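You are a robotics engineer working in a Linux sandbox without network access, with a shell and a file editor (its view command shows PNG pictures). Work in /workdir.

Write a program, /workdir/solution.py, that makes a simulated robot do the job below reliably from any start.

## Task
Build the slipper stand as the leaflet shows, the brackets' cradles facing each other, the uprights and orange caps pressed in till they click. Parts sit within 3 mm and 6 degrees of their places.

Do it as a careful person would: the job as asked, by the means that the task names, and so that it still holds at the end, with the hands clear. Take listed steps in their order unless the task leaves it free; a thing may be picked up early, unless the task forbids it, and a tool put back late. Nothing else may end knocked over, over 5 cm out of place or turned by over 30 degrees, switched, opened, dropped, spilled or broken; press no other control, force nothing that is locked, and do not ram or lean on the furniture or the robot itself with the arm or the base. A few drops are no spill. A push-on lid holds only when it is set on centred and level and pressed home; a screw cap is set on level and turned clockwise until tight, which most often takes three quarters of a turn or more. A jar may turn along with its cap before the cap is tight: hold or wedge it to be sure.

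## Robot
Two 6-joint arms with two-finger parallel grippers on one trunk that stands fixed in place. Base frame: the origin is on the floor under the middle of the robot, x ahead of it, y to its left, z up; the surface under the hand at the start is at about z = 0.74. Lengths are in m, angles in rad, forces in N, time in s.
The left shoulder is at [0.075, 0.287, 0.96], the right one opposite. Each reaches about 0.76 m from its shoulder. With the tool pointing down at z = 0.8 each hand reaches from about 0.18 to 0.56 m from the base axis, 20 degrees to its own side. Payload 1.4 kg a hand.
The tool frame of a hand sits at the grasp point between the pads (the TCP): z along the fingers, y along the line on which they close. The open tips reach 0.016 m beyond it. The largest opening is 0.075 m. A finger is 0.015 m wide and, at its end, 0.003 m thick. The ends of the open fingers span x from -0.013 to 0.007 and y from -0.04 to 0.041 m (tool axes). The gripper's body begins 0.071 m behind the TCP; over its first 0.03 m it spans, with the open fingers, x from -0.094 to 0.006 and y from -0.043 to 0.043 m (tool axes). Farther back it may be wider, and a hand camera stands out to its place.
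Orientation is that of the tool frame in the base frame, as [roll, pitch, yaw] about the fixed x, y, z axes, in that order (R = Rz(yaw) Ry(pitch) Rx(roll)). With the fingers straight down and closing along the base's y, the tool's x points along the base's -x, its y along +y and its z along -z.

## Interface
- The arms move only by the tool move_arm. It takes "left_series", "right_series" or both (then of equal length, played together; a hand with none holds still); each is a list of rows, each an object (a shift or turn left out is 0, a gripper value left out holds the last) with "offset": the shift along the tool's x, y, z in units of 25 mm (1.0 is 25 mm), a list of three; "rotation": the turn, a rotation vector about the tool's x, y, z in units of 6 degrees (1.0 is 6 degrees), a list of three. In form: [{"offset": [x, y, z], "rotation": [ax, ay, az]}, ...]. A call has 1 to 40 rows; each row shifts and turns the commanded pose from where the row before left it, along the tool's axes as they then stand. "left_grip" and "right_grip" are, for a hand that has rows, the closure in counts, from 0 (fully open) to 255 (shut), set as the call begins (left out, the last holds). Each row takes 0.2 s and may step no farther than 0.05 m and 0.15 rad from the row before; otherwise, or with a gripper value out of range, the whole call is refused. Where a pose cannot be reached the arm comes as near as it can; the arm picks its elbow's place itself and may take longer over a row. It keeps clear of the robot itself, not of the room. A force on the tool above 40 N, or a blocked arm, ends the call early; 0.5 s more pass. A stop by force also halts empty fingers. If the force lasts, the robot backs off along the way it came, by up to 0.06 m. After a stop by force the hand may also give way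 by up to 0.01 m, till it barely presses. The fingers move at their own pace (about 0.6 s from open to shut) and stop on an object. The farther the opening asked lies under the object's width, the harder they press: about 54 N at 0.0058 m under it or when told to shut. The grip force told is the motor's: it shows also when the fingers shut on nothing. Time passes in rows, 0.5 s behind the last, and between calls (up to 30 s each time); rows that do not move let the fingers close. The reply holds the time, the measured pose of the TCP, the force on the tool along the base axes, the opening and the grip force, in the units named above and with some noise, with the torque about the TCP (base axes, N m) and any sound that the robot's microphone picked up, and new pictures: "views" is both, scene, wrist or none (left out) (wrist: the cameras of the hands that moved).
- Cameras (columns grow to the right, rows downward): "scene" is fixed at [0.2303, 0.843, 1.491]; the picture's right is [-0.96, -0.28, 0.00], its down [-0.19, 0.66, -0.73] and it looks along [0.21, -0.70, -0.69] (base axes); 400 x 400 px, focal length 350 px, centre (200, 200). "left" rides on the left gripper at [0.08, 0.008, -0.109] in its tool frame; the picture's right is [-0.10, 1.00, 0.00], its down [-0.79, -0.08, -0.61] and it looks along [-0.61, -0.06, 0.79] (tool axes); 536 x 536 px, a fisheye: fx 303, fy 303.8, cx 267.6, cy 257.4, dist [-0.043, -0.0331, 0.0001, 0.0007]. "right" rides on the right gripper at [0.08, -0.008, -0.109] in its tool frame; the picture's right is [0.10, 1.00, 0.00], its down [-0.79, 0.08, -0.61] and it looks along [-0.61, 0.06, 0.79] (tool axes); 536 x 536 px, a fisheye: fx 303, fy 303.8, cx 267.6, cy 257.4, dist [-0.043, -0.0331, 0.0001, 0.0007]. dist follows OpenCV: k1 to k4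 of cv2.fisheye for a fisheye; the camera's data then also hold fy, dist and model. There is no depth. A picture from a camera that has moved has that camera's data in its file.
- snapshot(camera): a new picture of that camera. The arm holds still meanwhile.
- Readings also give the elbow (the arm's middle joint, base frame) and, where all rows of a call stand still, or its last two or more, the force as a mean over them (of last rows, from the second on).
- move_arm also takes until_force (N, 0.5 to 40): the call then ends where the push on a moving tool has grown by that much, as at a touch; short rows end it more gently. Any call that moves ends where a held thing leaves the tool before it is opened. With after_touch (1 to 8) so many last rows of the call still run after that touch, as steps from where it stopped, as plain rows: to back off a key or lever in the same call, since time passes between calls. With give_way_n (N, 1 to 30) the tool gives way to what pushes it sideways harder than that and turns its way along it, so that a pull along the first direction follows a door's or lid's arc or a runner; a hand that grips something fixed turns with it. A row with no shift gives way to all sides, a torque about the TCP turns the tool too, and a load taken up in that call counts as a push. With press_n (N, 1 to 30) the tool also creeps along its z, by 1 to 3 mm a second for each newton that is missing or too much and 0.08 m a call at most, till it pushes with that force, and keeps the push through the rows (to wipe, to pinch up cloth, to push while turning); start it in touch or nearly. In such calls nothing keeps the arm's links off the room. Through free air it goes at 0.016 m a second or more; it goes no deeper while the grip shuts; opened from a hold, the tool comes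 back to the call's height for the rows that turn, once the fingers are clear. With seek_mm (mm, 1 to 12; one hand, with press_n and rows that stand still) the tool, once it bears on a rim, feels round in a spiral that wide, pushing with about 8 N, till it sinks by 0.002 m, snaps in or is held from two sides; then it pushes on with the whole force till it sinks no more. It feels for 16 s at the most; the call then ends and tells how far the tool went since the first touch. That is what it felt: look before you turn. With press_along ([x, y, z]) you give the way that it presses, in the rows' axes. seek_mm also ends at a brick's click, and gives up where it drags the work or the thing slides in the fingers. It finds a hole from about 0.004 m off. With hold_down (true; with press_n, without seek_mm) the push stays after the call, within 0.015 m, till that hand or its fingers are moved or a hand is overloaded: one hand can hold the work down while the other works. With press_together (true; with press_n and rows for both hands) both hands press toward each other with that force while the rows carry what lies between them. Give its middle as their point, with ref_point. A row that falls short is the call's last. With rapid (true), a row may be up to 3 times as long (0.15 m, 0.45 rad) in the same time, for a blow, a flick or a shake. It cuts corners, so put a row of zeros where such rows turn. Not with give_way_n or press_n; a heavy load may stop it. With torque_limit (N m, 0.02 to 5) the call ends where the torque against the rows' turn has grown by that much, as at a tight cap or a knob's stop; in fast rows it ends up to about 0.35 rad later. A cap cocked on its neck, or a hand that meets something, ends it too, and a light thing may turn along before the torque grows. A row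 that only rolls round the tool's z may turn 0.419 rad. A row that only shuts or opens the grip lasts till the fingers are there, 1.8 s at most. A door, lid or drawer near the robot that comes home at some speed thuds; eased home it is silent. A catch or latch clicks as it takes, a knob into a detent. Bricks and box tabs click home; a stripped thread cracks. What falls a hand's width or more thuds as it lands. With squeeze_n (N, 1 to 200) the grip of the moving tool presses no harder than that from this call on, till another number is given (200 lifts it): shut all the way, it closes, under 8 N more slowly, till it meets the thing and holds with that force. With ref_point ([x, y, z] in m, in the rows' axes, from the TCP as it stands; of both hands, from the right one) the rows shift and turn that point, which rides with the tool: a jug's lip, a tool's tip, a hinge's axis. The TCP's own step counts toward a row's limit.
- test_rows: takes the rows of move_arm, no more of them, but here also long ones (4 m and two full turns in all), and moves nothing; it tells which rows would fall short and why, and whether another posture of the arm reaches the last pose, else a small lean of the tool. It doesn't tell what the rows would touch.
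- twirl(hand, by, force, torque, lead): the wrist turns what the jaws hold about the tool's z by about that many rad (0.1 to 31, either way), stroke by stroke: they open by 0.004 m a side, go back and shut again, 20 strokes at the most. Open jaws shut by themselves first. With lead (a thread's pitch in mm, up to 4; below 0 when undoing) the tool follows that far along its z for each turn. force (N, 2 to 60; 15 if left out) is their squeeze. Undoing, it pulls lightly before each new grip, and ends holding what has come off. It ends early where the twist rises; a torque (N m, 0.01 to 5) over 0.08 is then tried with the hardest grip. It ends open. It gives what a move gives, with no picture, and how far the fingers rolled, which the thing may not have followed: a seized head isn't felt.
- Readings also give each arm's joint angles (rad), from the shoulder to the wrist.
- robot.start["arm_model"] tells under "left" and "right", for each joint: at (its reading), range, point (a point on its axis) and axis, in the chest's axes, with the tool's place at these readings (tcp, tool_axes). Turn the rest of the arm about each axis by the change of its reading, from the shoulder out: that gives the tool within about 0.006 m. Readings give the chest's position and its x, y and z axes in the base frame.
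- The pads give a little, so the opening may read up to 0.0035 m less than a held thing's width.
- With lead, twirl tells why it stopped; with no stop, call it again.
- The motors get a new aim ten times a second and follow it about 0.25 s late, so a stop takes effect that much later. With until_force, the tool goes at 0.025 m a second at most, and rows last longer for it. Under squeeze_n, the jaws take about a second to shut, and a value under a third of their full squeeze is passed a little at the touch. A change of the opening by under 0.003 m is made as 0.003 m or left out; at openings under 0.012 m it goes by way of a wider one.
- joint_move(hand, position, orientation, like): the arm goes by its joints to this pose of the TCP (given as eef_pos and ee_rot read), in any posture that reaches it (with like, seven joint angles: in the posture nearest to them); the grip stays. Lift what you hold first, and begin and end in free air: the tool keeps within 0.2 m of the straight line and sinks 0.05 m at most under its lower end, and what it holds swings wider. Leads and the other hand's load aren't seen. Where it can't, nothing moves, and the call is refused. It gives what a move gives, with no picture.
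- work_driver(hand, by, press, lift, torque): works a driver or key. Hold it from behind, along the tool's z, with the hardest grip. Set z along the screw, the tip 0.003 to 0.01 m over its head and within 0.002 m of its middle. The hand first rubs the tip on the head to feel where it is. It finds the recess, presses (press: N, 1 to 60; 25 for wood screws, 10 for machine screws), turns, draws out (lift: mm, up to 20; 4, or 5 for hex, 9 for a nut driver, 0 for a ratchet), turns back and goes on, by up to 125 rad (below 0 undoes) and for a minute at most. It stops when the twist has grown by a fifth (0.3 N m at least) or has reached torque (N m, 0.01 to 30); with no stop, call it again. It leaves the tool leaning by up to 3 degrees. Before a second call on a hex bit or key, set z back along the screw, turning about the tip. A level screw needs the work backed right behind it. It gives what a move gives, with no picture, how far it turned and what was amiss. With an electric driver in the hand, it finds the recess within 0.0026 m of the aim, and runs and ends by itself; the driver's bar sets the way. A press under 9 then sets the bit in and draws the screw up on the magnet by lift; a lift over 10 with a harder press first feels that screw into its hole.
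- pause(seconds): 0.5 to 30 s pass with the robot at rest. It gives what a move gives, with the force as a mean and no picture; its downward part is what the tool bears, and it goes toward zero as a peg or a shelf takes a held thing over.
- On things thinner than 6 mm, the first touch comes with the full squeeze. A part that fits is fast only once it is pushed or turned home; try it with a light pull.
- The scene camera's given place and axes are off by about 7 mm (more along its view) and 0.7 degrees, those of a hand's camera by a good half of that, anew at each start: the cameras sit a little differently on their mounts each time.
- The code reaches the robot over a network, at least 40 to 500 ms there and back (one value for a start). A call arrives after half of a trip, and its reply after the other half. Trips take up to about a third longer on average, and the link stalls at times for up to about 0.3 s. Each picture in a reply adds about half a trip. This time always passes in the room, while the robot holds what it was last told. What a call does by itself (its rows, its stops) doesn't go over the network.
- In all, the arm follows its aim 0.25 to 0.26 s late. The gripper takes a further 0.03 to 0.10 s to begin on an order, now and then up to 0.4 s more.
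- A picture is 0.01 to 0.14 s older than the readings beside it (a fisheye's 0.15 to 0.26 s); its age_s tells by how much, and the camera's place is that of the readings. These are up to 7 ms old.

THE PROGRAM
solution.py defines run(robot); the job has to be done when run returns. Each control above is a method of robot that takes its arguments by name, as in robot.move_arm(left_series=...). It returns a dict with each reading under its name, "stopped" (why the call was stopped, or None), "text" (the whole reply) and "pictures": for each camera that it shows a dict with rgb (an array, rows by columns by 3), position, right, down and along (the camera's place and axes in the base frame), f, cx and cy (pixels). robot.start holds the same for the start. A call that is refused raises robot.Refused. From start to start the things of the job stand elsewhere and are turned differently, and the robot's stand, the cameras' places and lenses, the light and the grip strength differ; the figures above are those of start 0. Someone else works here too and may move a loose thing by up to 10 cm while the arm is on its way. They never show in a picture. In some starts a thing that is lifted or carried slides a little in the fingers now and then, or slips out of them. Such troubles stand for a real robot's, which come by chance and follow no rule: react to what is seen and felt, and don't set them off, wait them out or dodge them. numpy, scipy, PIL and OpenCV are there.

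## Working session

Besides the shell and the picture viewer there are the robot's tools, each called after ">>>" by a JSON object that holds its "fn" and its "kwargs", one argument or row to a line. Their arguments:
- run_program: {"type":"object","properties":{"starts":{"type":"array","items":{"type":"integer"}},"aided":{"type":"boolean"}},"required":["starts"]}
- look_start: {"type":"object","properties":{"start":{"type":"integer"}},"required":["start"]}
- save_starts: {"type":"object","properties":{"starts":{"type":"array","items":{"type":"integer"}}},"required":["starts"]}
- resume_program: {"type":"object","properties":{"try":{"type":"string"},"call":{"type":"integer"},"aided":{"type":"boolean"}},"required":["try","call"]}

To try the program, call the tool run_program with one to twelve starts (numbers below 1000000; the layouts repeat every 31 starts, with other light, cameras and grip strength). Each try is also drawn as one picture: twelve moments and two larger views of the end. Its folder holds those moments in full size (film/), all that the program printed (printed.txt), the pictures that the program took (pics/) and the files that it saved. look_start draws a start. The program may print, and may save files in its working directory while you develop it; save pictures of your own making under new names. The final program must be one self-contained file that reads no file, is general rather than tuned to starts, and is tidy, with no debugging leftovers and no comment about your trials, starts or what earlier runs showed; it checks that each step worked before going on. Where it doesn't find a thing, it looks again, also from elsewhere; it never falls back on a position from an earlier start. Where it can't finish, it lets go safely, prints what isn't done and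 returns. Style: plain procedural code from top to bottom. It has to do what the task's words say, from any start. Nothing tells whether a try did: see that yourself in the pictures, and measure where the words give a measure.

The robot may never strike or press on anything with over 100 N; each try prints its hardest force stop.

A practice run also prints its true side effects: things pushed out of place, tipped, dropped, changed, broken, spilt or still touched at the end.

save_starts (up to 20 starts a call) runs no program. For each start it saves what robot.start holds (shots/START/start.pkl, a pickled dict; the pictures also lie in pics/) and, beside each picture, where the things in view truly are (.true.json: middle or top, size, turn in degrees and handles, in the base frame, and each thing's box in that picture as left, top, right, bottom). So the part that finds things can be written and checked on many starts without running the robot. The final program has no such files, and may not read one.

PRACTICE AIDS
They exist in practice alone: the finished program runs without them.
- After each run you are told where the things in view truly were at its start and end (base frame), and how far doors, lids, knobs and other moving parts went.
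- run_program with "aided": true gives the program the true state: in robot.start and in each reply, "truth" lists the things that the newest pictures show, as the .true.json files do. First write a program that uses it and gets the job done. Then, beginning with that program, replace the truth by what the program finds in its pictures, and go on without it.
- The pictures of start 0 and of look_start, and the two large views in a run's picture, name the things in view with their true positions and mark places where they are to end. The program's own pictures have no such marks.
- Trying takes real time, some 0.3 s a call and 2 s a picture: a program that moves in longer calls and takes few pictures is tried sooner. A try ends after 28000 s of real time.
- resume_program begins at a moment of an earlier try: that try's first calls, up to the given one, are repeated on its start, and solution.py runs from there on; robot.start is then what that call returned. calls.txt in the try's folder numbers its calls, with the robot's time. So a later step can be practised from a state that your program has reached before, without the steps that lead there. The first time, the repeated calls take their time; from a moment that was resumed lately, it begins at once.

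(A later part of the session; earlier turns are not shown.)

```bash
cd /workdir && cat src/1_base.py src/2_shapes.py src/3_sight.py
```

```text
"""Builds the slipper stand in the leaflet's order: uprights, brackets, rods, caps.

Places are given in the frame of the work board: the origin is the middle of its top, x points away
from the robot and z up. Poses are 4 x 4 matrices. Each hand fits the outlines of the known shapes to
its pictures, which tells it where it truly is and where the parts are.
"""
import cv2
import numpy as np
from numpy.linalg import inv, norm
from scipy.spatial import ConvexHull
from scipy.spatial.transform import Rotation

DEG = np.pi / 180
X, Y, Z = np.eye(3)
ARMS = {}
PARTS = []
RANDOM = np.random.default_rng(0)


# ---------------------------------------------------------------- poses

def pose(place=(0, 0, 0), turn=(0, 0, 0)):
    """Poses from places and rotation vectors."""
    place, turn = np.broadcast_arrays(np.asarray(place, float), np.asarray(turn, float))
    T = np.zeros(place.shape[:-1] + (4, 4))
    T[..., :3, :3] = Rotation.from_rotvec(turn.reshape(-1, 3).copy()).as_matrix().reshape(place.shape + (3,))
    T[..., :3, 3] = place
    T[..., 3, 3] = 1
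    return T


def spin(axis, angle):
    return pose(turn=np.multiply.outer(angle, axis))


def twist(six):
    return pose(six[..., :3], six[..., 3:])


def untwist(T):
    turn = Rotation.from_matrix(T[..., :3, :3].reshape(-1, 3, 3)).as_rotvec()
    return np.concatenate([T[..., :3, 3], turn.reshape(T.shape[:-2] + (3,))], -1)


def carry(T, points):
    return np.asarray(points) @ np.swapaxes(T[..., :3, :3], -1, -2) + T[..., None, :3, 3]


def unit(v):
    return v / (norm(v, axis=-1, keepdims=True) + 1e-12)


def grid(*ranges):
    return np.stack(np.meshgrid(*ranges, indexing='ij'), -1).reshape(-1, len(ranges))


# ---------------------------------------------------------------- shapes

UNKNOWN, DARK, WOOD, TABLE, METAL, ORANGE, PEG, HAND, CLOTH = range(9)
STAND_X, HALF_DEPTH, HALF_WIDTH = 0.03, 0.095, 0.15
SOCKET_TOP, CLOTH_TOP, TABLE_TOP = 0.0465, 0.039, -0.012
CRADLES = np.array([0.063, 0.021, -0.021, -0.063])
HOLDERS = grid([0.035, 0.115], [-0.345, -0.405])
CUPS = grid([-0.125], [-0.225, -0.285, -0.345, -0.405])
FORKS = 0.221 + 0.055 * np.arange(4)


def solid(corners, stuff, outlined=True):
    """A convex body: its corners, its face planes and its edges with the two faces that meet there."""
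    corners = np.asarray(corners, float)
    hull = ConvexHull(corners)
    planes, face = np.unique(np.round(hull.equations, 6) + 0.0, axis=0, return_inverse=True)
    face = face.ravel()
    edges = [(tri[k - 1], tri[k - 2], face[i], face[beside[k]])
             for i, (tri, beside) in enumerate(zip(hull.simplices, hull.neighbors))
             for k in range(3) if face[i] < face[beside[k]]]
    middle = (corners.min(0) + corners.max(0)) / 2
    return dict(corners=corners, planes=planes, edges=np.array(edges), middle=middle,
                radius=norm(corners - middle, axis=1).max(), stuff=stuff, outlined=outlined)


def box(xs, ys, zs, stuff, outlined=True):
    return solid(grid(xs, ys, zs), stuff, outlined)


def lathe(profile, stuff, at=np.eye(4), sides=16):
    """A body of revolution about z, from (radius, z) pairs."""
    angle = np.arange(sides) * 2 * np.pi / sides
    ring = np.c_[np.cos(angle), np.sin(angle), 0 * angle] * (1 + (np.pi / sides) ** 2 / 6)
    return solid(carry(at, np.vstack([r * ring + z * Z for r, z in profile])), stuff)


def cylinder(radius, z0, z1, stuff, at=np.eye(4)):
    return lathe([(radius, z0), (radius, z1)], stuff, at)


def fixture_shape():
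    """The table, the board with its holders, and the stand's bottom."""
    shape = [box((-0.17, 0.17), (-0.44, 0.44), (TABLE_TOP, 0), WOOD),
             box((-0.2, 0.4), (-0.5, 0.5), (-0.04, TABLE_TOP), TABLE, False),
             box((STAND_X - HALF_DEPTH, STAND_X + HALF_DEPTH), (-0.12, 0.12), (0.037, CLOTH_TOP), CLOTH)]
    shape += [cylinder(0.0116, 0, 0.019, PEG, pose((x, y, 0))) for x, y in HOLDERS]
    shape += [cylinder(0.0087, 0, 0.012, PEG, pose((x, y, 0))) for x, y in CUPS]
    shape += [box((x - 0.004, x + 0.004), (y + d - 0.002, y + d + 0.002), (0, 0.018), PEG, False)
              for x, y, d in grid((-0.1, 0.1), FORKS, (-0.0085, 0.0085))]
    for side in (-1, 1):
        x, y = STAND_X + side * HALF_DEPTH, side * HALF_WIDTH
        along = pose((x, 0, 0.032), X * np.pi / 2)
        shape += [cylinder(0.006, -0.139, 0.139, METAL, along), cylinder(0.0071, -0.12, 0.12, CLOTH, along),
                  box((STAND_X - 0.085, STAND_X + 0.085), (y - 0.0077, y + 0.0077), (0.022, 0.039), DARK)]
        shape += [cylinder(0.0117, 0, SOCKET_TOP, DARK, pose((x, end * HALF_WIDTH, 0))) for end in (-1, 1)]
    return shape


def bracket_shape():
    """Long along x, the cradles open toward -y, the origin in the middle of the underside."""
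    shape = [cylinder(0.0118, 0, 0.04, DARK, pose(X * end * HALF_DEPTH)) for end in (-1, 1)]
    shape += [box((-0.086, 0.086), (0.0042, 0.0088), (0, 0.031), DARK),
              box((-0.084, 0.084), (-0.0122, 0.0088), (0, 0.0157), DARK)]
    shape += [box((x + side * 0.0067, x + side * 0.0102), (-0.013, 0.0088), (0.0157, 0.031), DARK)
              for x, side in grid(CRADLES, (-1, 1))]
    return shape


# A finger's cross-sections: z, x from and to, inner and outer face.
FINGER = np.array([(0.0143, -0.0057, 0.0065, 0, 0.0027), (-0.012, -0.0285, 0.0064, 0.0007, 0.0075),
                   (-0.0507, -0.059, 0.0072, 0.0029, 0.0227), (-0.064, -0.067, 0.0072, 0.0029, 0.0229)])


def finger_shape(side):
    rings = [[(x1, side * inner, z), (x1, side * outer, z), (x0, side * inner, z), (x0, side * min(outer, 0.006), z)]
             for z, x0, x1, inner, outer in FINGER]
    return [solid(rings[0] + rings[1], HAND), solid(rings[1] + rings[2] + rings[3], HAND)]


FIXTURE = fixture_shape()
FINGERS = {side: finger_shape(side) for side in (-1, 1)}
PALM = [box((-0.094, 0.012), (-0.062, 0.062), (-0.3, -0.06), HAND, False)]
SHAPES = {'tube': [cylinder(0.0065, -0.075, 0.075, METAL)],
          'rod': [cylinder(0.006, -0.153, 0.153, METAL)],
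          'bracket': bracket_shape(),
          'cap': [lathe([(0.0118, -0.0055), (0.0118, 0.005), (0.008, 0.008)], ORANGE, sides=20),
                  cylinder(0.0046, -0.0155, -0.005, ORANGE)]}


# ---------------------------------------------------------------- sight

def new_view(picture):
    axes = np.c_[picture['right'], picture['down'], picture['along']]
    return dict(rgb=picture['rgb'].astype(np.float32), dist=picture.get('dist'),
                focal=np.array([picture['f'], picture.get('fy', picture['f'])]),
                centre=np.array([picture['cx'], picture['cy']]),
                camera=pose(picture['position'], Rotation.from_matrix(axes).as_rotvec()))


def bulge(view, angle):
    return 1 + np.polyval(np.r_[view['dist'][::-1], 0], np.minimum(angle, 1.25) ** 2)


def project(view, points):
    """Pixels of points in the camera's frame."""
    if view['dist'] is None:
        return view['centre'] + view['focal'] * points[..., :2] / np.maximum(points[..., 2:], 1e-3)
    off = norm(points[..., :2], axis=-1, keepdims=True) + 1e-12
    angle = np.arctan2(off, points[..., 2:])
    return view['centre'] + view['focal'] * points[..., :2] * angle * bulge(view, angle) / off


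def rays(view, pixels):
    flat = (pixels - view['centre']) / view['focal']
    angle = seen = norm(flat, axis=-1, keepdims=True)
    for _ in range(6):
        angle = seen / bulge(view, angle)
    return np.concatenate([np.sin(angle) * unit(flat), np.cos(angle)], -1)


def in_picture(view, pixels, margin=5):
    inside = ((pixels > margin) & (pixels < np.array(view['rgb'].shape[1::-1]) - 1 - margin)).all(-1)
    return inside & (norm(pixels - view['centre'], axis=-1) < 0.955 * view['focal'][0] - margin)


def sample(image, pixels):
    flat = pixels.reshape(-1, 2).astype(np.float32)
    padded = np.vstack([flat, np.zeros((4096 - len(flat) % 4096, 2), np.float32)]).reshape(-1, 4096, 2)
    values = cv2.remap(image, padded, None, cv2.INTER_LINEAR, borderMode=cv2.BORDER_REPLICATE)
    return values.reshape((-1,) + image.shape[2:])[:len(flat)].reshape(pixels.shape[:-1] + image.shape[2:])


def cast(bodies, eye, ways):
    """How far rays from the eye get, and the stuff and the number of the body that they meet."""
    depth, stuff, which = np.full(len(ways), 9.0), np.zeros(len(ways), int), np.full(len(ways), -1)
    for k, (shape, T) in enumerate(bodies):
        origin, local = (eye - T[:3, 3]) @ T[:3, :3], ways @ T[:3, :3]
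        for s in shape:
            to = s['middle'] - origin
            gap = to @ to - s['radius'] ** 2
            near = np.flatnonzero(local @ to > (np.sqrt(gap) if gap > 0 else -9))
            height = s['planes'][:, :3] @ origin + s['planes'][:, 3]
            front = height > 0
            if len(near) and front.any():
                closing = -local[near] @ s['planes'][:, :3].T
                enter = (height[front] / np.maximum(closing[:, front], 1e-9)).max(1)
                leave = (height[~front] / np.minimum(closing[:, ~front], -1e-9)).min(1, initial=9)
                hit = (enter < leave) & (enter < depth[near])
                depth[near[hit]], stuff[near[hit]], which[near[hit]] = enter[hit], s['stuff'], k
    return depth, stuff, which


def outline(shape, T, eye, spacing):
    """Rows of place, outward direction and stuff, spaced by an angle along the outlines as the eye sees them."""
    origin, rows = (eye - T[:3, 3]) @ T[:3, :3], [np.zeros((0, 7))]
    for s in shape:
        front = s['planes'][:, :3] @ origin + s['planes'][:, 3] > 0
        edges = s['edges'][front[s['edges'][:, 2]] != front[s['edges'][:, 3]]]
        if not s['outlined'] or not len(edges):
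            continue
        a, b = s['corners'][edges[:, 0]] - origin, s['corners'][edges[:, 1]] - origin
        span = np.r_[0, np.cumsum(norm(unit(a) - unit(b), axis=1))]
        along = np.interp(np.arange(spacing / 2, span[-1], spacing), span, np.arange(len(span)))
        e, share = along.astype(int), along[:, None] % 1
        share = share * norm(a[e], axis=1)[:, None] / (
            share * norm(a[e], axis=1)[:, None] + (1 - share) * norm(b[e], axis=1)[:, None])
        out = unit(np.cross(a, b))
        out *= np.sign(out @ (origin - s['middle']))[:, None]
        rows.append(np.c_[carry(T, origin + a[e] + share * (b - a)[e]), out[e] @ T[:3, :3].T,
                          np.full(len(e), s['stuff'])])
    return np.vstack(rows)


def expected_edges(view, bodies, use):
    """The visible outline points of the bodies numbered in use at which the stuff changes."""
    eye, to_camera = view['camera'][:3, 3], inv(view['camera'])
    rows = [outline(*bodies[k], eye, 4 / view['focal'][0]) for k in use]
    rows = np.c_[np.vstack(rows), np.repeat(use, [len(r) for r in rows])]
    rows = rows[in_picture(view, project(view, carry(to_camera, rows[:, :3])))]
    way = unit(rows[:, :3] - eye)
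    probes = [unit(way + step / view['focal'][0] * rows[:, 3:6]) for step in (0.5, 3, -0.5, -2)]
    depth, stuff, which = (a.reshape(4, -1) for a in cast(bodies, eye, np.vstack(probes)))
    far = norm(rows[:, :3] - eye, axis=1)
    keep = ((depth[0] > far - 0.003) & (depth[2] > far - 0.012) & (which[2] == rows[:, 7]) & (stuff[2] == rows[:, 6])
            & (stuff[0] == stuff[1]) & (stuff[2] == stuff[3]) & (stuff[0] != stuff[2])
            & ~(np.isin(stuff[0], (DARK, HAND, CLOTH)) & np.isin(stuff[2], (DARK, HAND, CLOTH))))
    points, out, way = rows[keep, :3], rows[keep, 3:6], way[keep]
    pixels = project(view, carry(to_camera, points))
    along, across = (project(view, carry(to_camera, points + 1e-5 * d)) - pixels for d in (np.cross(way, out), out))
    normal = unit(along[:, ::-1] * (1, -1))
    gain = (across * normal).sum(1)[:, None] / 1e-5
    return dict(points=points, pixels=pixels, normal=normal * np.sign(gain), slope=out * np.abs(gain),
                body=which[2, keep], inner=stuff[2, keep], outer=stuff[0, keep])


def tones(rgb):
    """Log brightness, warmth (wood) and redness (the caps)."""
    total = rgb.sum(-1) + 40
    return np.log(total), (rgb[..., 0] - rgb[..., 2]) / total, (rgb[..., 0] - rgb[..., 1]) / total


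def find_edges(view, edges, reach):
    """For each expected point the outward offset in pixels of an edge of the right kind, and its weight."""
    steps = np.arange(-reach - 3, reach + 3.01, 0.5)
    lines = edges['pixels'][:, None] + steps[:, None] * edges['normal'][:, None]
    beside = edges['normal'][:, None, ::-1] * (1, -1)
    colour = sum(sample(view['rgb'], lines + k * beside) for k in (-1, 0, 1)) / 3
    rise = norm(colour[:, 4:] + colour[:, 3:-1] - colour[:, 1:-3] - colour[:, :-4], axis=2)[:, 3:-3] / 3
    inside, outside, steps = tones(colour[:, :-10]), tones(colour[:, 10:]), steps[5:-5]
    light, warm, red = (b - a for a, b in zip(inside, outside))
    sides = edges['inner'][:, None], edges['outer'][:, None]
    orange, dark, wood = ([np.isin(s, kinds) for s in sides] for kinds in (ORANGE, (DARK, HAND, CLOTH), (WOOD, PEG)))
    kind = np.select(orange + dark + [wood[0] & wood[1]] + wood,
                     [-red / 0.08, red / 0.08, light / 0.6, -light / 0.6, 1.5 * np.abs(light), -warm / 0.06,
                      warm / 0.06], np.abs(light) / 0.4)
    weight = np.clip(kind, 0, 1) * np.minimum(1, rise / (0.01 * np.exp(np.maximum(inside[0], outside[0])) + 2))
    peak = np.zeros(rise.shape, bool)
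    peak[:, 1:-1] = (rise[:, 1:-1] >= rise[:, :-2]) & (rise[:, 1:-1] > rise[:, 2:])
    strongest = (rise * (weight > 0.3)).max(1, keepdims=True) + 1e-6
    score = weight * peak * np.sqrt(np.minimum(rise / strongest, 1)) * np.exp(-0.5 * (steps / reach) ** 2)
    row, k = np.arange(len(score)), np.clip(score.argmax(1), 1, len(steps) - 2)
    curve = np.minimum(rise[row, k - 1] - 2 * rise[row, k] + rise[row, k + 1], -1e-6)
    offset = steps[k] + 0.25 * np.clip((rise[row, k - 1] - rise[row, k + 1]) / curve, -1, 1)
    return offset, weight[row, k] * (score[row, k] > 0.25)


def fit(view, bodies, use, pivot, doubt, reaches, move=None):
    """Moves bodies as one till the outlines of those in use lie on the picture's edges.

    Returns the move as a twist about the pivot (doubt is its covariance beforehand), its covariance,
    the number of outline points expected and the share of them that was found."""
    shift = np.zeros(7)
    prior = np.pad(inv(doubt), (0, 1)) + np.diag([0] * 6 + [4])
    for reach in reaches:
        now = pivot @ twist(shift[:6]) @ inv(pivot)
        edges = expected_edges(view, [(s, now @ T if k in (move or use) else T) for k, (s, T) in enumerate(bodies)], use)
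        offset, weight = find_edges(view, edges, reach)
        slope = edges['slope'] @ pivot[:3, :3]
        glare = np.isin(edges['inner'], (DARK, HAND, CLOTH)) * 1.0 - np.isin(edges['outer'], (DARK, HAND, CLOTH))
        J = np.c_[slope, np.cross(carry(inv(pivot), edges['points']) - shift[:3], slope), glare]
        wanted = offset + J[:, :6] @ shift[:6]
        for width in reach / np.array([1, 2, 3, 4, 4]):
            w = 0.25 * weight / (1 + ((wanted - J @ shift) / max(width, 0.7)) ** 2) ** 2
            information = J.T @ (w[:, None] * J) + prior
            shift = np.linalg.solve(information, J.T @ (w * wanted))
    found = (np.abs(wanted - J @ shift) < 1) & (weight > 0)
    return shift[:6], inv(information)[:6, :6], len(found), found.sum() / max(len(found), 1)


def spread(*sigmas):
    """A covariance from three or one sigmas for the place in mm, and three or one for the turn in degrees."""
    return np.diag(np.r_[np.broadcast_to(sigmas[0], 3) / 1000, np.broadcast_to(sigmas[1], 3) * DEG] ** 2)


def likeness(view, hidden):
    """Pictures of how dark and how wooden each pixel looks, weighted by, and with, a third that is 0 where hidden."""
    light, warm, _ = tones(view['rgb'])
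    level = np.exp(light - np.percentile(light[~hidden], 80))
    dark, wood = np.clip((0.55 - level) / 0.25, 0, 1), np.clip(warm / 0.1, 0, 1) * np.clip((level - 0.3) / 0.25, 0, 1)
    return (np.dstack([dark, wood, np.ones_like(dark)]) * ~hidden[..., None]).astype(np.float32)


def agreement(image, pixels, stuff):
    """For each set of pixels, the correlation of a likeness picture with the stuff expected there."""
    values = sample(image, pixels)
    weight = values[..., 2:] * ((pixels > 0) & (pixels < image.shape[0] - 1)).all(-1, keepdims=True)
    total = weight.sum(1, keepdims=True) + 1e-6
    seen = values[..., :2] / np.maximum(values[..., 2:], 1e-3)
    wanted = np.c_[np.isin(stuff, (DARK, CLOTH)), np.isin(stuff, (WOOD, PEG, ORANGE))]
    a, b = (v - (v * weight).sum(1, keepdims=True) / total for v in (seen, wanted))
    return ((a * b * weight).sum(1) / np.sqrt((a * a * weight).sum(1) * (b * b * weight).sum(1) + 25)).mean(1)
```

```bash
cd /workdir && cat src/4_arm.py src/5_look.py
```

```text
# ---------------------------------------------------------------- arms

JOINTS = [0, 1, 3, 4, 5, 6]
AXES = np.array([Z, Y, Y, Y, X, Z])
FRICTION = np.array([7, 24, 18, 22, 16, 11]) / 1000
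STIFFNESS = np.array([80, 80, 80, 18, 10, 10])
BACKLASH = np.array([2, 3, 3, 4, 4, 4]) / 1000
FULL_OPENING = 0.075


def read_pose(reply, hand):
    return pose(reply[hand + '_eef_pos'], Rotation.from_euler('xyz', reply[hand + '_ee_rot']).as_rotvec())


def new_arm(robot, hand):
    """An arm's state. Its joint angles count from the posture in which it points straight up.

    errors holds how the truth differs from the readings: the base's pose, the joints' zeros, the
    camera's mount and the joints' backlash of the moment."""
    start, model = robot.start, robot.start['arm_model'][hand]
    chest = np.eye(4)
    chest[:3] = np.c_[np.transpose(start['chest axes']), start['chest position']]
    upright = np.array([0, 0, 0, 0, 0, np.pi / 2, 0])
    T, points, signs = chest, [], []
    for j, axis in zip(JOINTS, AXES):
        point, way = np.array(model['point'][j]), unit(np.array(model['axis'][j]))
        points.append(carry(T, [point])[0])
        signs.append(np.sign(T[:3, :3] @ way @ axis))
        T = T @ pose(point) @ spin(way, upright[j] - model['at'][j]) @ pose(-point)
    points[0][2] = points[1][2]
    points[4] = points[5] = np.array([points[3][0], points[3][1], points[4][2]])
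    links = np.diff(np.vstack([[0, 0, 0], *points, carry(T, [model['tcp']])]), axis=0)
    links[1:, 1] = 0
    tool = read_pose(start, hand)
    arm = dict(robot=robot, hand=hand, links=links, board=np.eye(4), command=tool, held=None, parked=False,
               limits=np.sort((np.array(model['range']) - upright[:, None])[JOINTS] * np.c_[signs], axis=1),
               mount=inv(tool) @ new_view(start['pictures'][hand])['camera'], errors=np.zeros(24),
               doubt=np.diag(np.r_[[0.015] * 3, [0.02] * 3, 0.02, 0.02, 0.02, 0.045, 0.03, 0.035,
                                   0.0022, 0.0022, 0.004, [0.006] * 3, BACKLASH] ** 2),
               lag=np.array([-FRICTION, FRICTION]), sense=np.zeros(6), grip=0)
    arm['q'] = arm['aim'] = joints(arm, tool)
    take_reply(arm, start)
    return arm


def frames(arm, q):
    """The frames of the six joints and the tool as the readings have them, in the base frame."""
    out = [np.eye(4)]
    for j, axis in enumerate(AXES):
        out.append(out[-1] @ pose(arm['links'][j], q[..., j, None] * axis))
    return out[1:] + [out[-1] @ pose(arm['links'][6])]


def joints(arm, T):
    """The inverse of frames."""
    links = arm['links']
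    wrist = T[..., :3, 3] - T[..., :3, :3] @ links[6] - links[0]
    swing = np.arctan2(wrist[..., 1], wrist[..., 0])
    R = spin(Z, -swing) @ T
    pitch = np.arctan2(R[..., 0, 2], R[..., 2, 2]) % (2 * np.pi)
    out = norm(wrist[..., :2], axis=-1) - links[1, 0] - links[4, 2] * np.sin(pitch)
    up = wrist[..., 2] - links[4, 2] * np.cos(pitch)
    a, b = norm(links[2]), norm(links[3])
    bend = np.arccos(np.clip((out ** 2 + up ** 2 - a * a - b * b) / (2 * a * b), -1, 1))
    shoulder = np.arctan2(out, up) - np.arctan2(b * np.sin(bend), a + b * np.cos(bend))
    elbow = bend - np.arctan2(links[3, 0], links[3, 2])
    return np.stack([swing, shoulder, elbow, pitch - shoulder - elbow, -np.arcsin(np.clip(R[..., 1, 2], -1, 1)),
                     np.arctan2(R[..., 1, 0], R[..., 1, 1])], -1)


def base_of(arm, errors=None):
    """The base frame's true pose on the board."""
    return twist((arm['errors'] if errors is None else errors)[..., :6]) @ inv(arm['board'])


def true_frames(arm, q, errors=None):
    errors = arm['errors'] if errors is None else errors
    return [base_of(arm, errors) @ T for T in frames(arm, q + errors[..., 6:12] + errors[..., 18:])]


def tool_of(arm, q=None):
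    return true_frames(arm, arm['q'] if q is None else q)[6]


def joints_for(arm, T):
    """The readings at which the tool truly has this pose."""
    return joints(arm, inv(base_of(arm)) @ T) - arm['errors'][6:12] - arm['errors'][18:]


def camera_of(arm, q, errors=None):
    errors = arm['errors'] if errors is None else errors
    return true_frames(arm, q, errors)[6] @ arm['mount'] @ twist(errors[..., 12:18])


def jacobian(arm, q, point):
    F = np.array(true_frames(arm, q)[:6])
    axes = np.einsum('jab,jb->ja', F[:, :3, :3], AXES)
    return np.c_[np.cross(axes, point - F[:, :3, 3]), axes].T


def learn(arm, measure, shift, before, after):
    """Takes a measured twist of a pose that depends on the arm's errors into these errors."""
    now = measure(arm['errors'])
    J = untwist(inv(now) @ measure(arm['errors'] + 1e-5 * np.eye(24))).T / 1e-5
    gain = arm['doubt'] @ J.T @ inv(before)
    for _ in range(3):
        arm['errors'] = arm['errors'] + gain @ untwist(inv(measure(arm['errors'])) @ now @ twist(shift))
    arm['doubt'] = arm['doubt'] - gain @ (before - after) @ gain.T


def doubt_of(arm, measure):
    J = untwist(inv(measure(arm['errors'])) @ measure(arm['errors'] + 1e-5 * np.eye(24))).T / 1e-5
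    return J @ arm['doubt'] @ J.T


def take_reply(arm, reply):
    """Notes the readings. What was known of the backlash fades as the arm moves."""
    hand = arm['hand']
    q = joints(arm, read_pose(reply, hand))
    kept = np.r_[np.ones(18), np.full(6, np.exp(-norm(q - arm['q']) / 0.4))]
    arm.update(q=q, errors=arm['errors'] * kept, width=reply[hand + '_grip_width'], stopped=reply['stopped'],
               doubt=arm['doubt'] * np.outer(kept, kept) + np.diag(np.pad(BACKLASH, (18, 0)) ** 2 * (1 - kept ** 2)),
               force=np.array(reply[hand + '_ft_force']), text=reply['text'])


def resync(arm):
    """Makes the commanded pose a known one again after a call that ended early."""
    T = frames(arm, arm['q'])[6]
    take_reply(arm, arm['robot'].joint_move(hand=arm['hand'], position=T[:3, 3].tolist(),
                                            orientation=Rotation.from_matrix(T[:3, :3]).as_euler('xyz').tolist()))
    arm.update(command=T, aim=joints(arm, T))


def send(arm, aims, opening=None, **options):
    """Commands a series of joint angles, one or more rows each, and the fingers' opening."""
    hand, series = arm['hand'], [arm['aim']]
    for aim in aims:
        step = untwist(inv(frames(arm, series[-1])[6]) @ frames(arm, aim)[6])
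        count = int(max(norm(step[:3]) / 0.045, norm(step[3:]) / 0.14)) + 1
        series += list(np.linspace(series[-1], aim, count + 1)[1:])
    if opening is not None:
        arm['grip'] = int(round(255 * (1 - np.clip(opening / FULL_OPENING, 0, 1))))
    for first in range(1, len(series), 40):
        poses = frames(arm, np.array(series[first:first + 40]))[6]
        steps = untwist(inv(np.concatenate([[arm['command']], poses[:-1]])) @ poses)
        rows = [{'offset': (s[:3] / 0.025).tolist(), 'rotation': (s[3:] / (6 * DEG)).tolist()} for s in steps]
        take_reply(arm, arm['robot'].move_arm(**{hand + '_series': rows, hand + '_grip': arm['grip']}, **options))
        arm.update(command=poses[-1], aim=series[first + len(poses) - 1], parked=False)
        if arm['stopped'] or 'out of reach' in arm['text']:
            return False
    return True


def lag_of(arm, sense):
    """How far the command has to lead joints that move in this sense (-1 to 1)."""
    return arm['lag'].mean(0) + sense * (arm['lag'][1] - arm['lag'][0]) / 2


def follow(arm, path, opening=None):
    """Moves through joint angles, leading each joint by its friction, which it learns on the way."""
    aims, last, run = [], arm['q'], np.zeros(6)
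    for q in path:
        arm['sense'] = np.clip(arm['sense'] + (q - last) / 0.003, -1, 1)
        run = np.where(run * (q - last) < 0, 0, run) + q - last
        aims.append(q + lag_of(arm, arm['sense']))
        last = q
    if not send(arm, aims + aims[-1:], opening):
        resync(arm)
        return False
    lag = arm['aim'] - arm['q']
    for j in np.flatnonzero((np.abs(run) > 0.02) & (np.abs(lag) < 2 * FRICTION + 0.01)):
        arm['lag'][int(run[j] > 0), j] += 0.5 * (lag[j] - arm['lag'][int(run[j] > 0), j])
    return True


def eased(corners, counts):
    """Rows along a broken line in joint space that start and end gently; counts are the legs' lengths in rows."""
    marks = np.r_[0, np.cumsum(counts) + 1e-6 * np.arange(1, len(counts) + 1)]
    t = np.linspace(0, 1, int(np.ceil(1.3 * marks[-1])) + 2)[1:]
    t = (t - 0.6 * np.sin(2 * np.pi * t) / (2 * np.pi)) * marks[-1]
    return np.array([np.interp(t, marks, column) for column in np.transpose(corners)]).T


def glide(arm, goal, pace=0.012, opening=None):
    """Moves the tool in a straight line, by about pace a row."""
    now = tool_of(arm)
    step = untwist(inv(now) @ goal)
    count = max(norm(step[:3]) / pace, norm(step[3:]) / (4 * pace))
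    return follow(arm, joints_for(arm, now @ twist(eased([np.zeros(6), step], [count]))), opening)


def miss_of(arm, goal, point):
    """How far a point on the tool is from where it would be with the tool at the goal, and the turn that is missing."""
    now = tool_of(arm)
    return np.r_[(carry(goal, [point]) - carry(now, [point]))[0], untwist(goal @ inv(now))[3:]]


def nudge(arm, miss, point, slack):
    """One small correction. Joints that would have to turn back by very little are left alone."""
    J = jacobian(arm, arm['q'], carry(tool_of(arm), [point])[0]) / slack[:, None]
    effort = np.array([60., 60, 60, 40, 40, 40])
    for _ in range(2):
        step = np.linalg.solve(J.T @ J + np.diag(effort ** 2), J.T @ (miss / slack))
        effort[(step * arm['sense'] < 0) & (np.abs(step) < 0.3 * FRICTION)] *= 6
    step[np.abs(step) < 0.0007] = 0
    sense, lag = np.sign(step), arm['aim'] - arm['q']
    lead = np.where(sense * lag > 0.75 * sense * lag_of(arm, sense), lag, 0.85 * lag_of(arm, sense))
    arm['sense'] = np.where(sense == 0, arm['sense'], sense)
    return send(arm, [np.where(sense == 0, arm['aim'], arm['q'] + step + lead)])


def settle(arm, goal, point, slack, tries=6):
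    """Corrects the tool's pose by the readings till it is within the slack (place of the point, turn)."""
    for _ in range(tries):
        miss = miss_of(arm, goal, point)
        if (np.abs(miss) < slack).all():
            return True
        if not nudge(arm, miss, point, slack):
            resync(arm)
    return (np.abs(miss_of(arm, goal, point)) < 2 * slack).all()


# ---------------------------------------------------------------- looking

def find_board(view):
    """The board's pose in the base frame, from the scene camera."""
    hidden = np.zeros(view['rgb'].shape[:2], np.uint8)
    for arm in ARMS.values():
        F = frames(arm, arm['q'])
        line = [F[1][:3, 3], F[2][:3, 3], F[3][:3, 3], F[4][:3, 3], F[6][:3, 3] - 0.03 * F[6][:3, 2]]
        for point in carry(inv(view['camera']), np.vstack([np.linspace(a, b, 8) for a, b in zip(line, line[1:])])):
            if point[2] > 0.1:
                cv2.circle(hidden, project(view, point).astype(int).tolist(), int(0.065 * view['focal'][0] / point[2]), 1, -1)
    image = likeness(view, hidden > 0)
    best = np.array([0.45, 0.06, 0])
    for step, counts, blur in ((0.02, (9, 12, 3), 3), (0.005, (4, 4, 4), 1.5)):
        eye = carry(inv(pose((best[0], best[1], 0.752), Z * best[2])), [view['camera'][:3, 3]])[0]
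        ways = unit(grid(np.arange(-0.2, 0.22, 0.018), np.arange(-0.48, 0.5, 0.018), [0]) - eye)
        depth, stuff, _ = cast([(FIXTURE, np.eye(4))], eye, ways)
        tries = best + grid(*(np.arange(-n, n + 1) for n in counts)) * (step, step, 3 * step)
        boards = pose(tries * (1, 1, 0) + 0.752 * Z, tries * Z)
        pixels = project(view, carry(inv(view['camera']) @ boards, eye + np.minimum(depth, 1.5)[:, None] * ways))
        scores = agreement(cv2.GaussianBlur(image, (0, 0), blur), pixels, stuff)
        best = tries[scores.argmax()]
    return boards[scores.argmax()], scores.max()


def place_of(part):
    return part['pose'] if part['arm'] is None else tool_of(part['arm']) @ part['hold']


def hand_bodies(arm):
    T = tool_of(arm)
    return [(FINGERS[side], T @ pose(Y * side * arm['width'] / 2)) for side in (-1, 1)] + [(PALM, T)]


def bodies_seen_by(arm):
    """The fixture, the parts in their order (lost ones have no shape) and the hand."""
    parts = [([], np.eye(4)) if p['pose'] is None else (SHAPES[p['kind']], place_of(p)) for p in PARTS]
    return [(FIXTURE, np.eye(4))] + parts + hand_bodies(arm)


def measure_mount(arm, view):
    """Learns from the outlines of the fingers how the camera sits on the hand."""
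    def mount(errors):
        return twist(errors[..., 12:18])

    view['camera'], doubt = camera_of(arm, arm['q']), doubt_of(arm, mount)
    reaches = (20, 14, 10, 6, 4, 3) if doubt[2, 2] > 0.002 ** 2 else (6, 4, 3)
    shift, after, count, share = fit(view, hand_bodies(arm), [0, 1], view['camera'], doubt, reaches, [0, 1, 2])
    if count * share > 60:
        learn(arm, mount, untwist(inv(twist(shift))), doubt, after)
    return count * share


def turn_to_match(view, bodies, own, span):
    """The turn of the camera, up to span, with which the picture agrees best with the bodies."""
    pixels = grid(np.arange(4, 536, 7.), np.arange(4, 536, 7.))
    ways, camera = rays(view, pixels), view['camera']
    hidden = (cast(own, camera[:3, 3], ways @ camera[:3, :3].T)[1] > 0) | ~in_picture(view, pixels)
    hidden = cv2.dilate(hidden.reshape(76, 76).T.astype(np.uint8), np.ones((3, 3), np.uint8))
    image = likeness(view, cv2.resize(hidden, view['rgb'].shape[1::-1], interpolation=cv2.INTER_NEAREST) > 0)
    stuff = cast(bodies, camera[:3, 3], ways @ camera[:3, :3].T)[1]
    ways, stuff = (a[(stuff != UNKNOWN) & in_picture(view, pixels)] for a in (ways, stuff))
    best = np.zeros(3)
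    for step, count, blur in ((2 * DEG, int(span / DEG / 2) + 1, 4), (0.7 * DEG, 2, 2)):
        tries = best + step * grid(*[np.arange(-count, count + 1)] * 3)
        scores = agreement(cv2.GaussianBlur(image, (0, 0), blur), project(view, carry(pose(turn=tries), ways)), stuff)
        best = tries[scores.argmax()]
    return -best


def locate(arm, view):
    """Finds from the fixture and the finished parts where the camera truly is. Tells whether that worked."""
    def camera(errors):
        return camera_of(arm, arm['q'], errors)

    view['camera'], doubt, bodies = camera(arm['errors']), doubt_of(arm, camera), bodies_seen_by(arm)
    world = [0] + [k for k, p in enumerate(PARTS, 1) if p['arm'] is None]
    known = [0] + [k for k in world[1:] if PARTS[k - 1]['done'] and PARTS[k - 1]['kind'] in ('tube', 'bracket')]
    blur = np.sqrt(np.trace(doubt[3:, 3:]) + np.trace(doubt[:3, :3]) / 0.2 ** 2)
    for search in ((True,) if blur > 2 * DEG else (False, True)):
        first = np.eye(4)
        if search:
            own = [b for k, b in enumerate(bodies) if k not in world]
            first = pose(turn=turn_to_match(view, [bodies[k] for k in world], own, min(2 * blur + 2 * DEG, 9 * DEG)))
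        turned = view['camera'] @ first
        moved = [(s, T if k in world else turned @ inv(view['camera']) @ T) for k, (s, T) in enumerate(bodies)]
        reaches = (14, 10, 7, 4, 2.5, 2.5) if search else (7, 4, 2.5, 2.5)
        shift, after, count, share = fit(dict(view, camera=turned), moved, known, turned, doubt, reaches, world)
        view['match'] = count, share
        if share > 0.45 and count * share > 40:
            learn(arm, camera, untwist(first @ inv(twist(shift))), doubt, after)
            view['camera'] = camera(arm['errors'])
            return True
    return False


def look(arm):
    view = new_view(arm['robot'].snapshot(camera=arm['hand'])['pictures'][arm['hand']])
    arm['q'] = joints(arm, view['camera'] @ inv(arm['mount']))
    view['sure'] = locate(arm, view)
    return view
```

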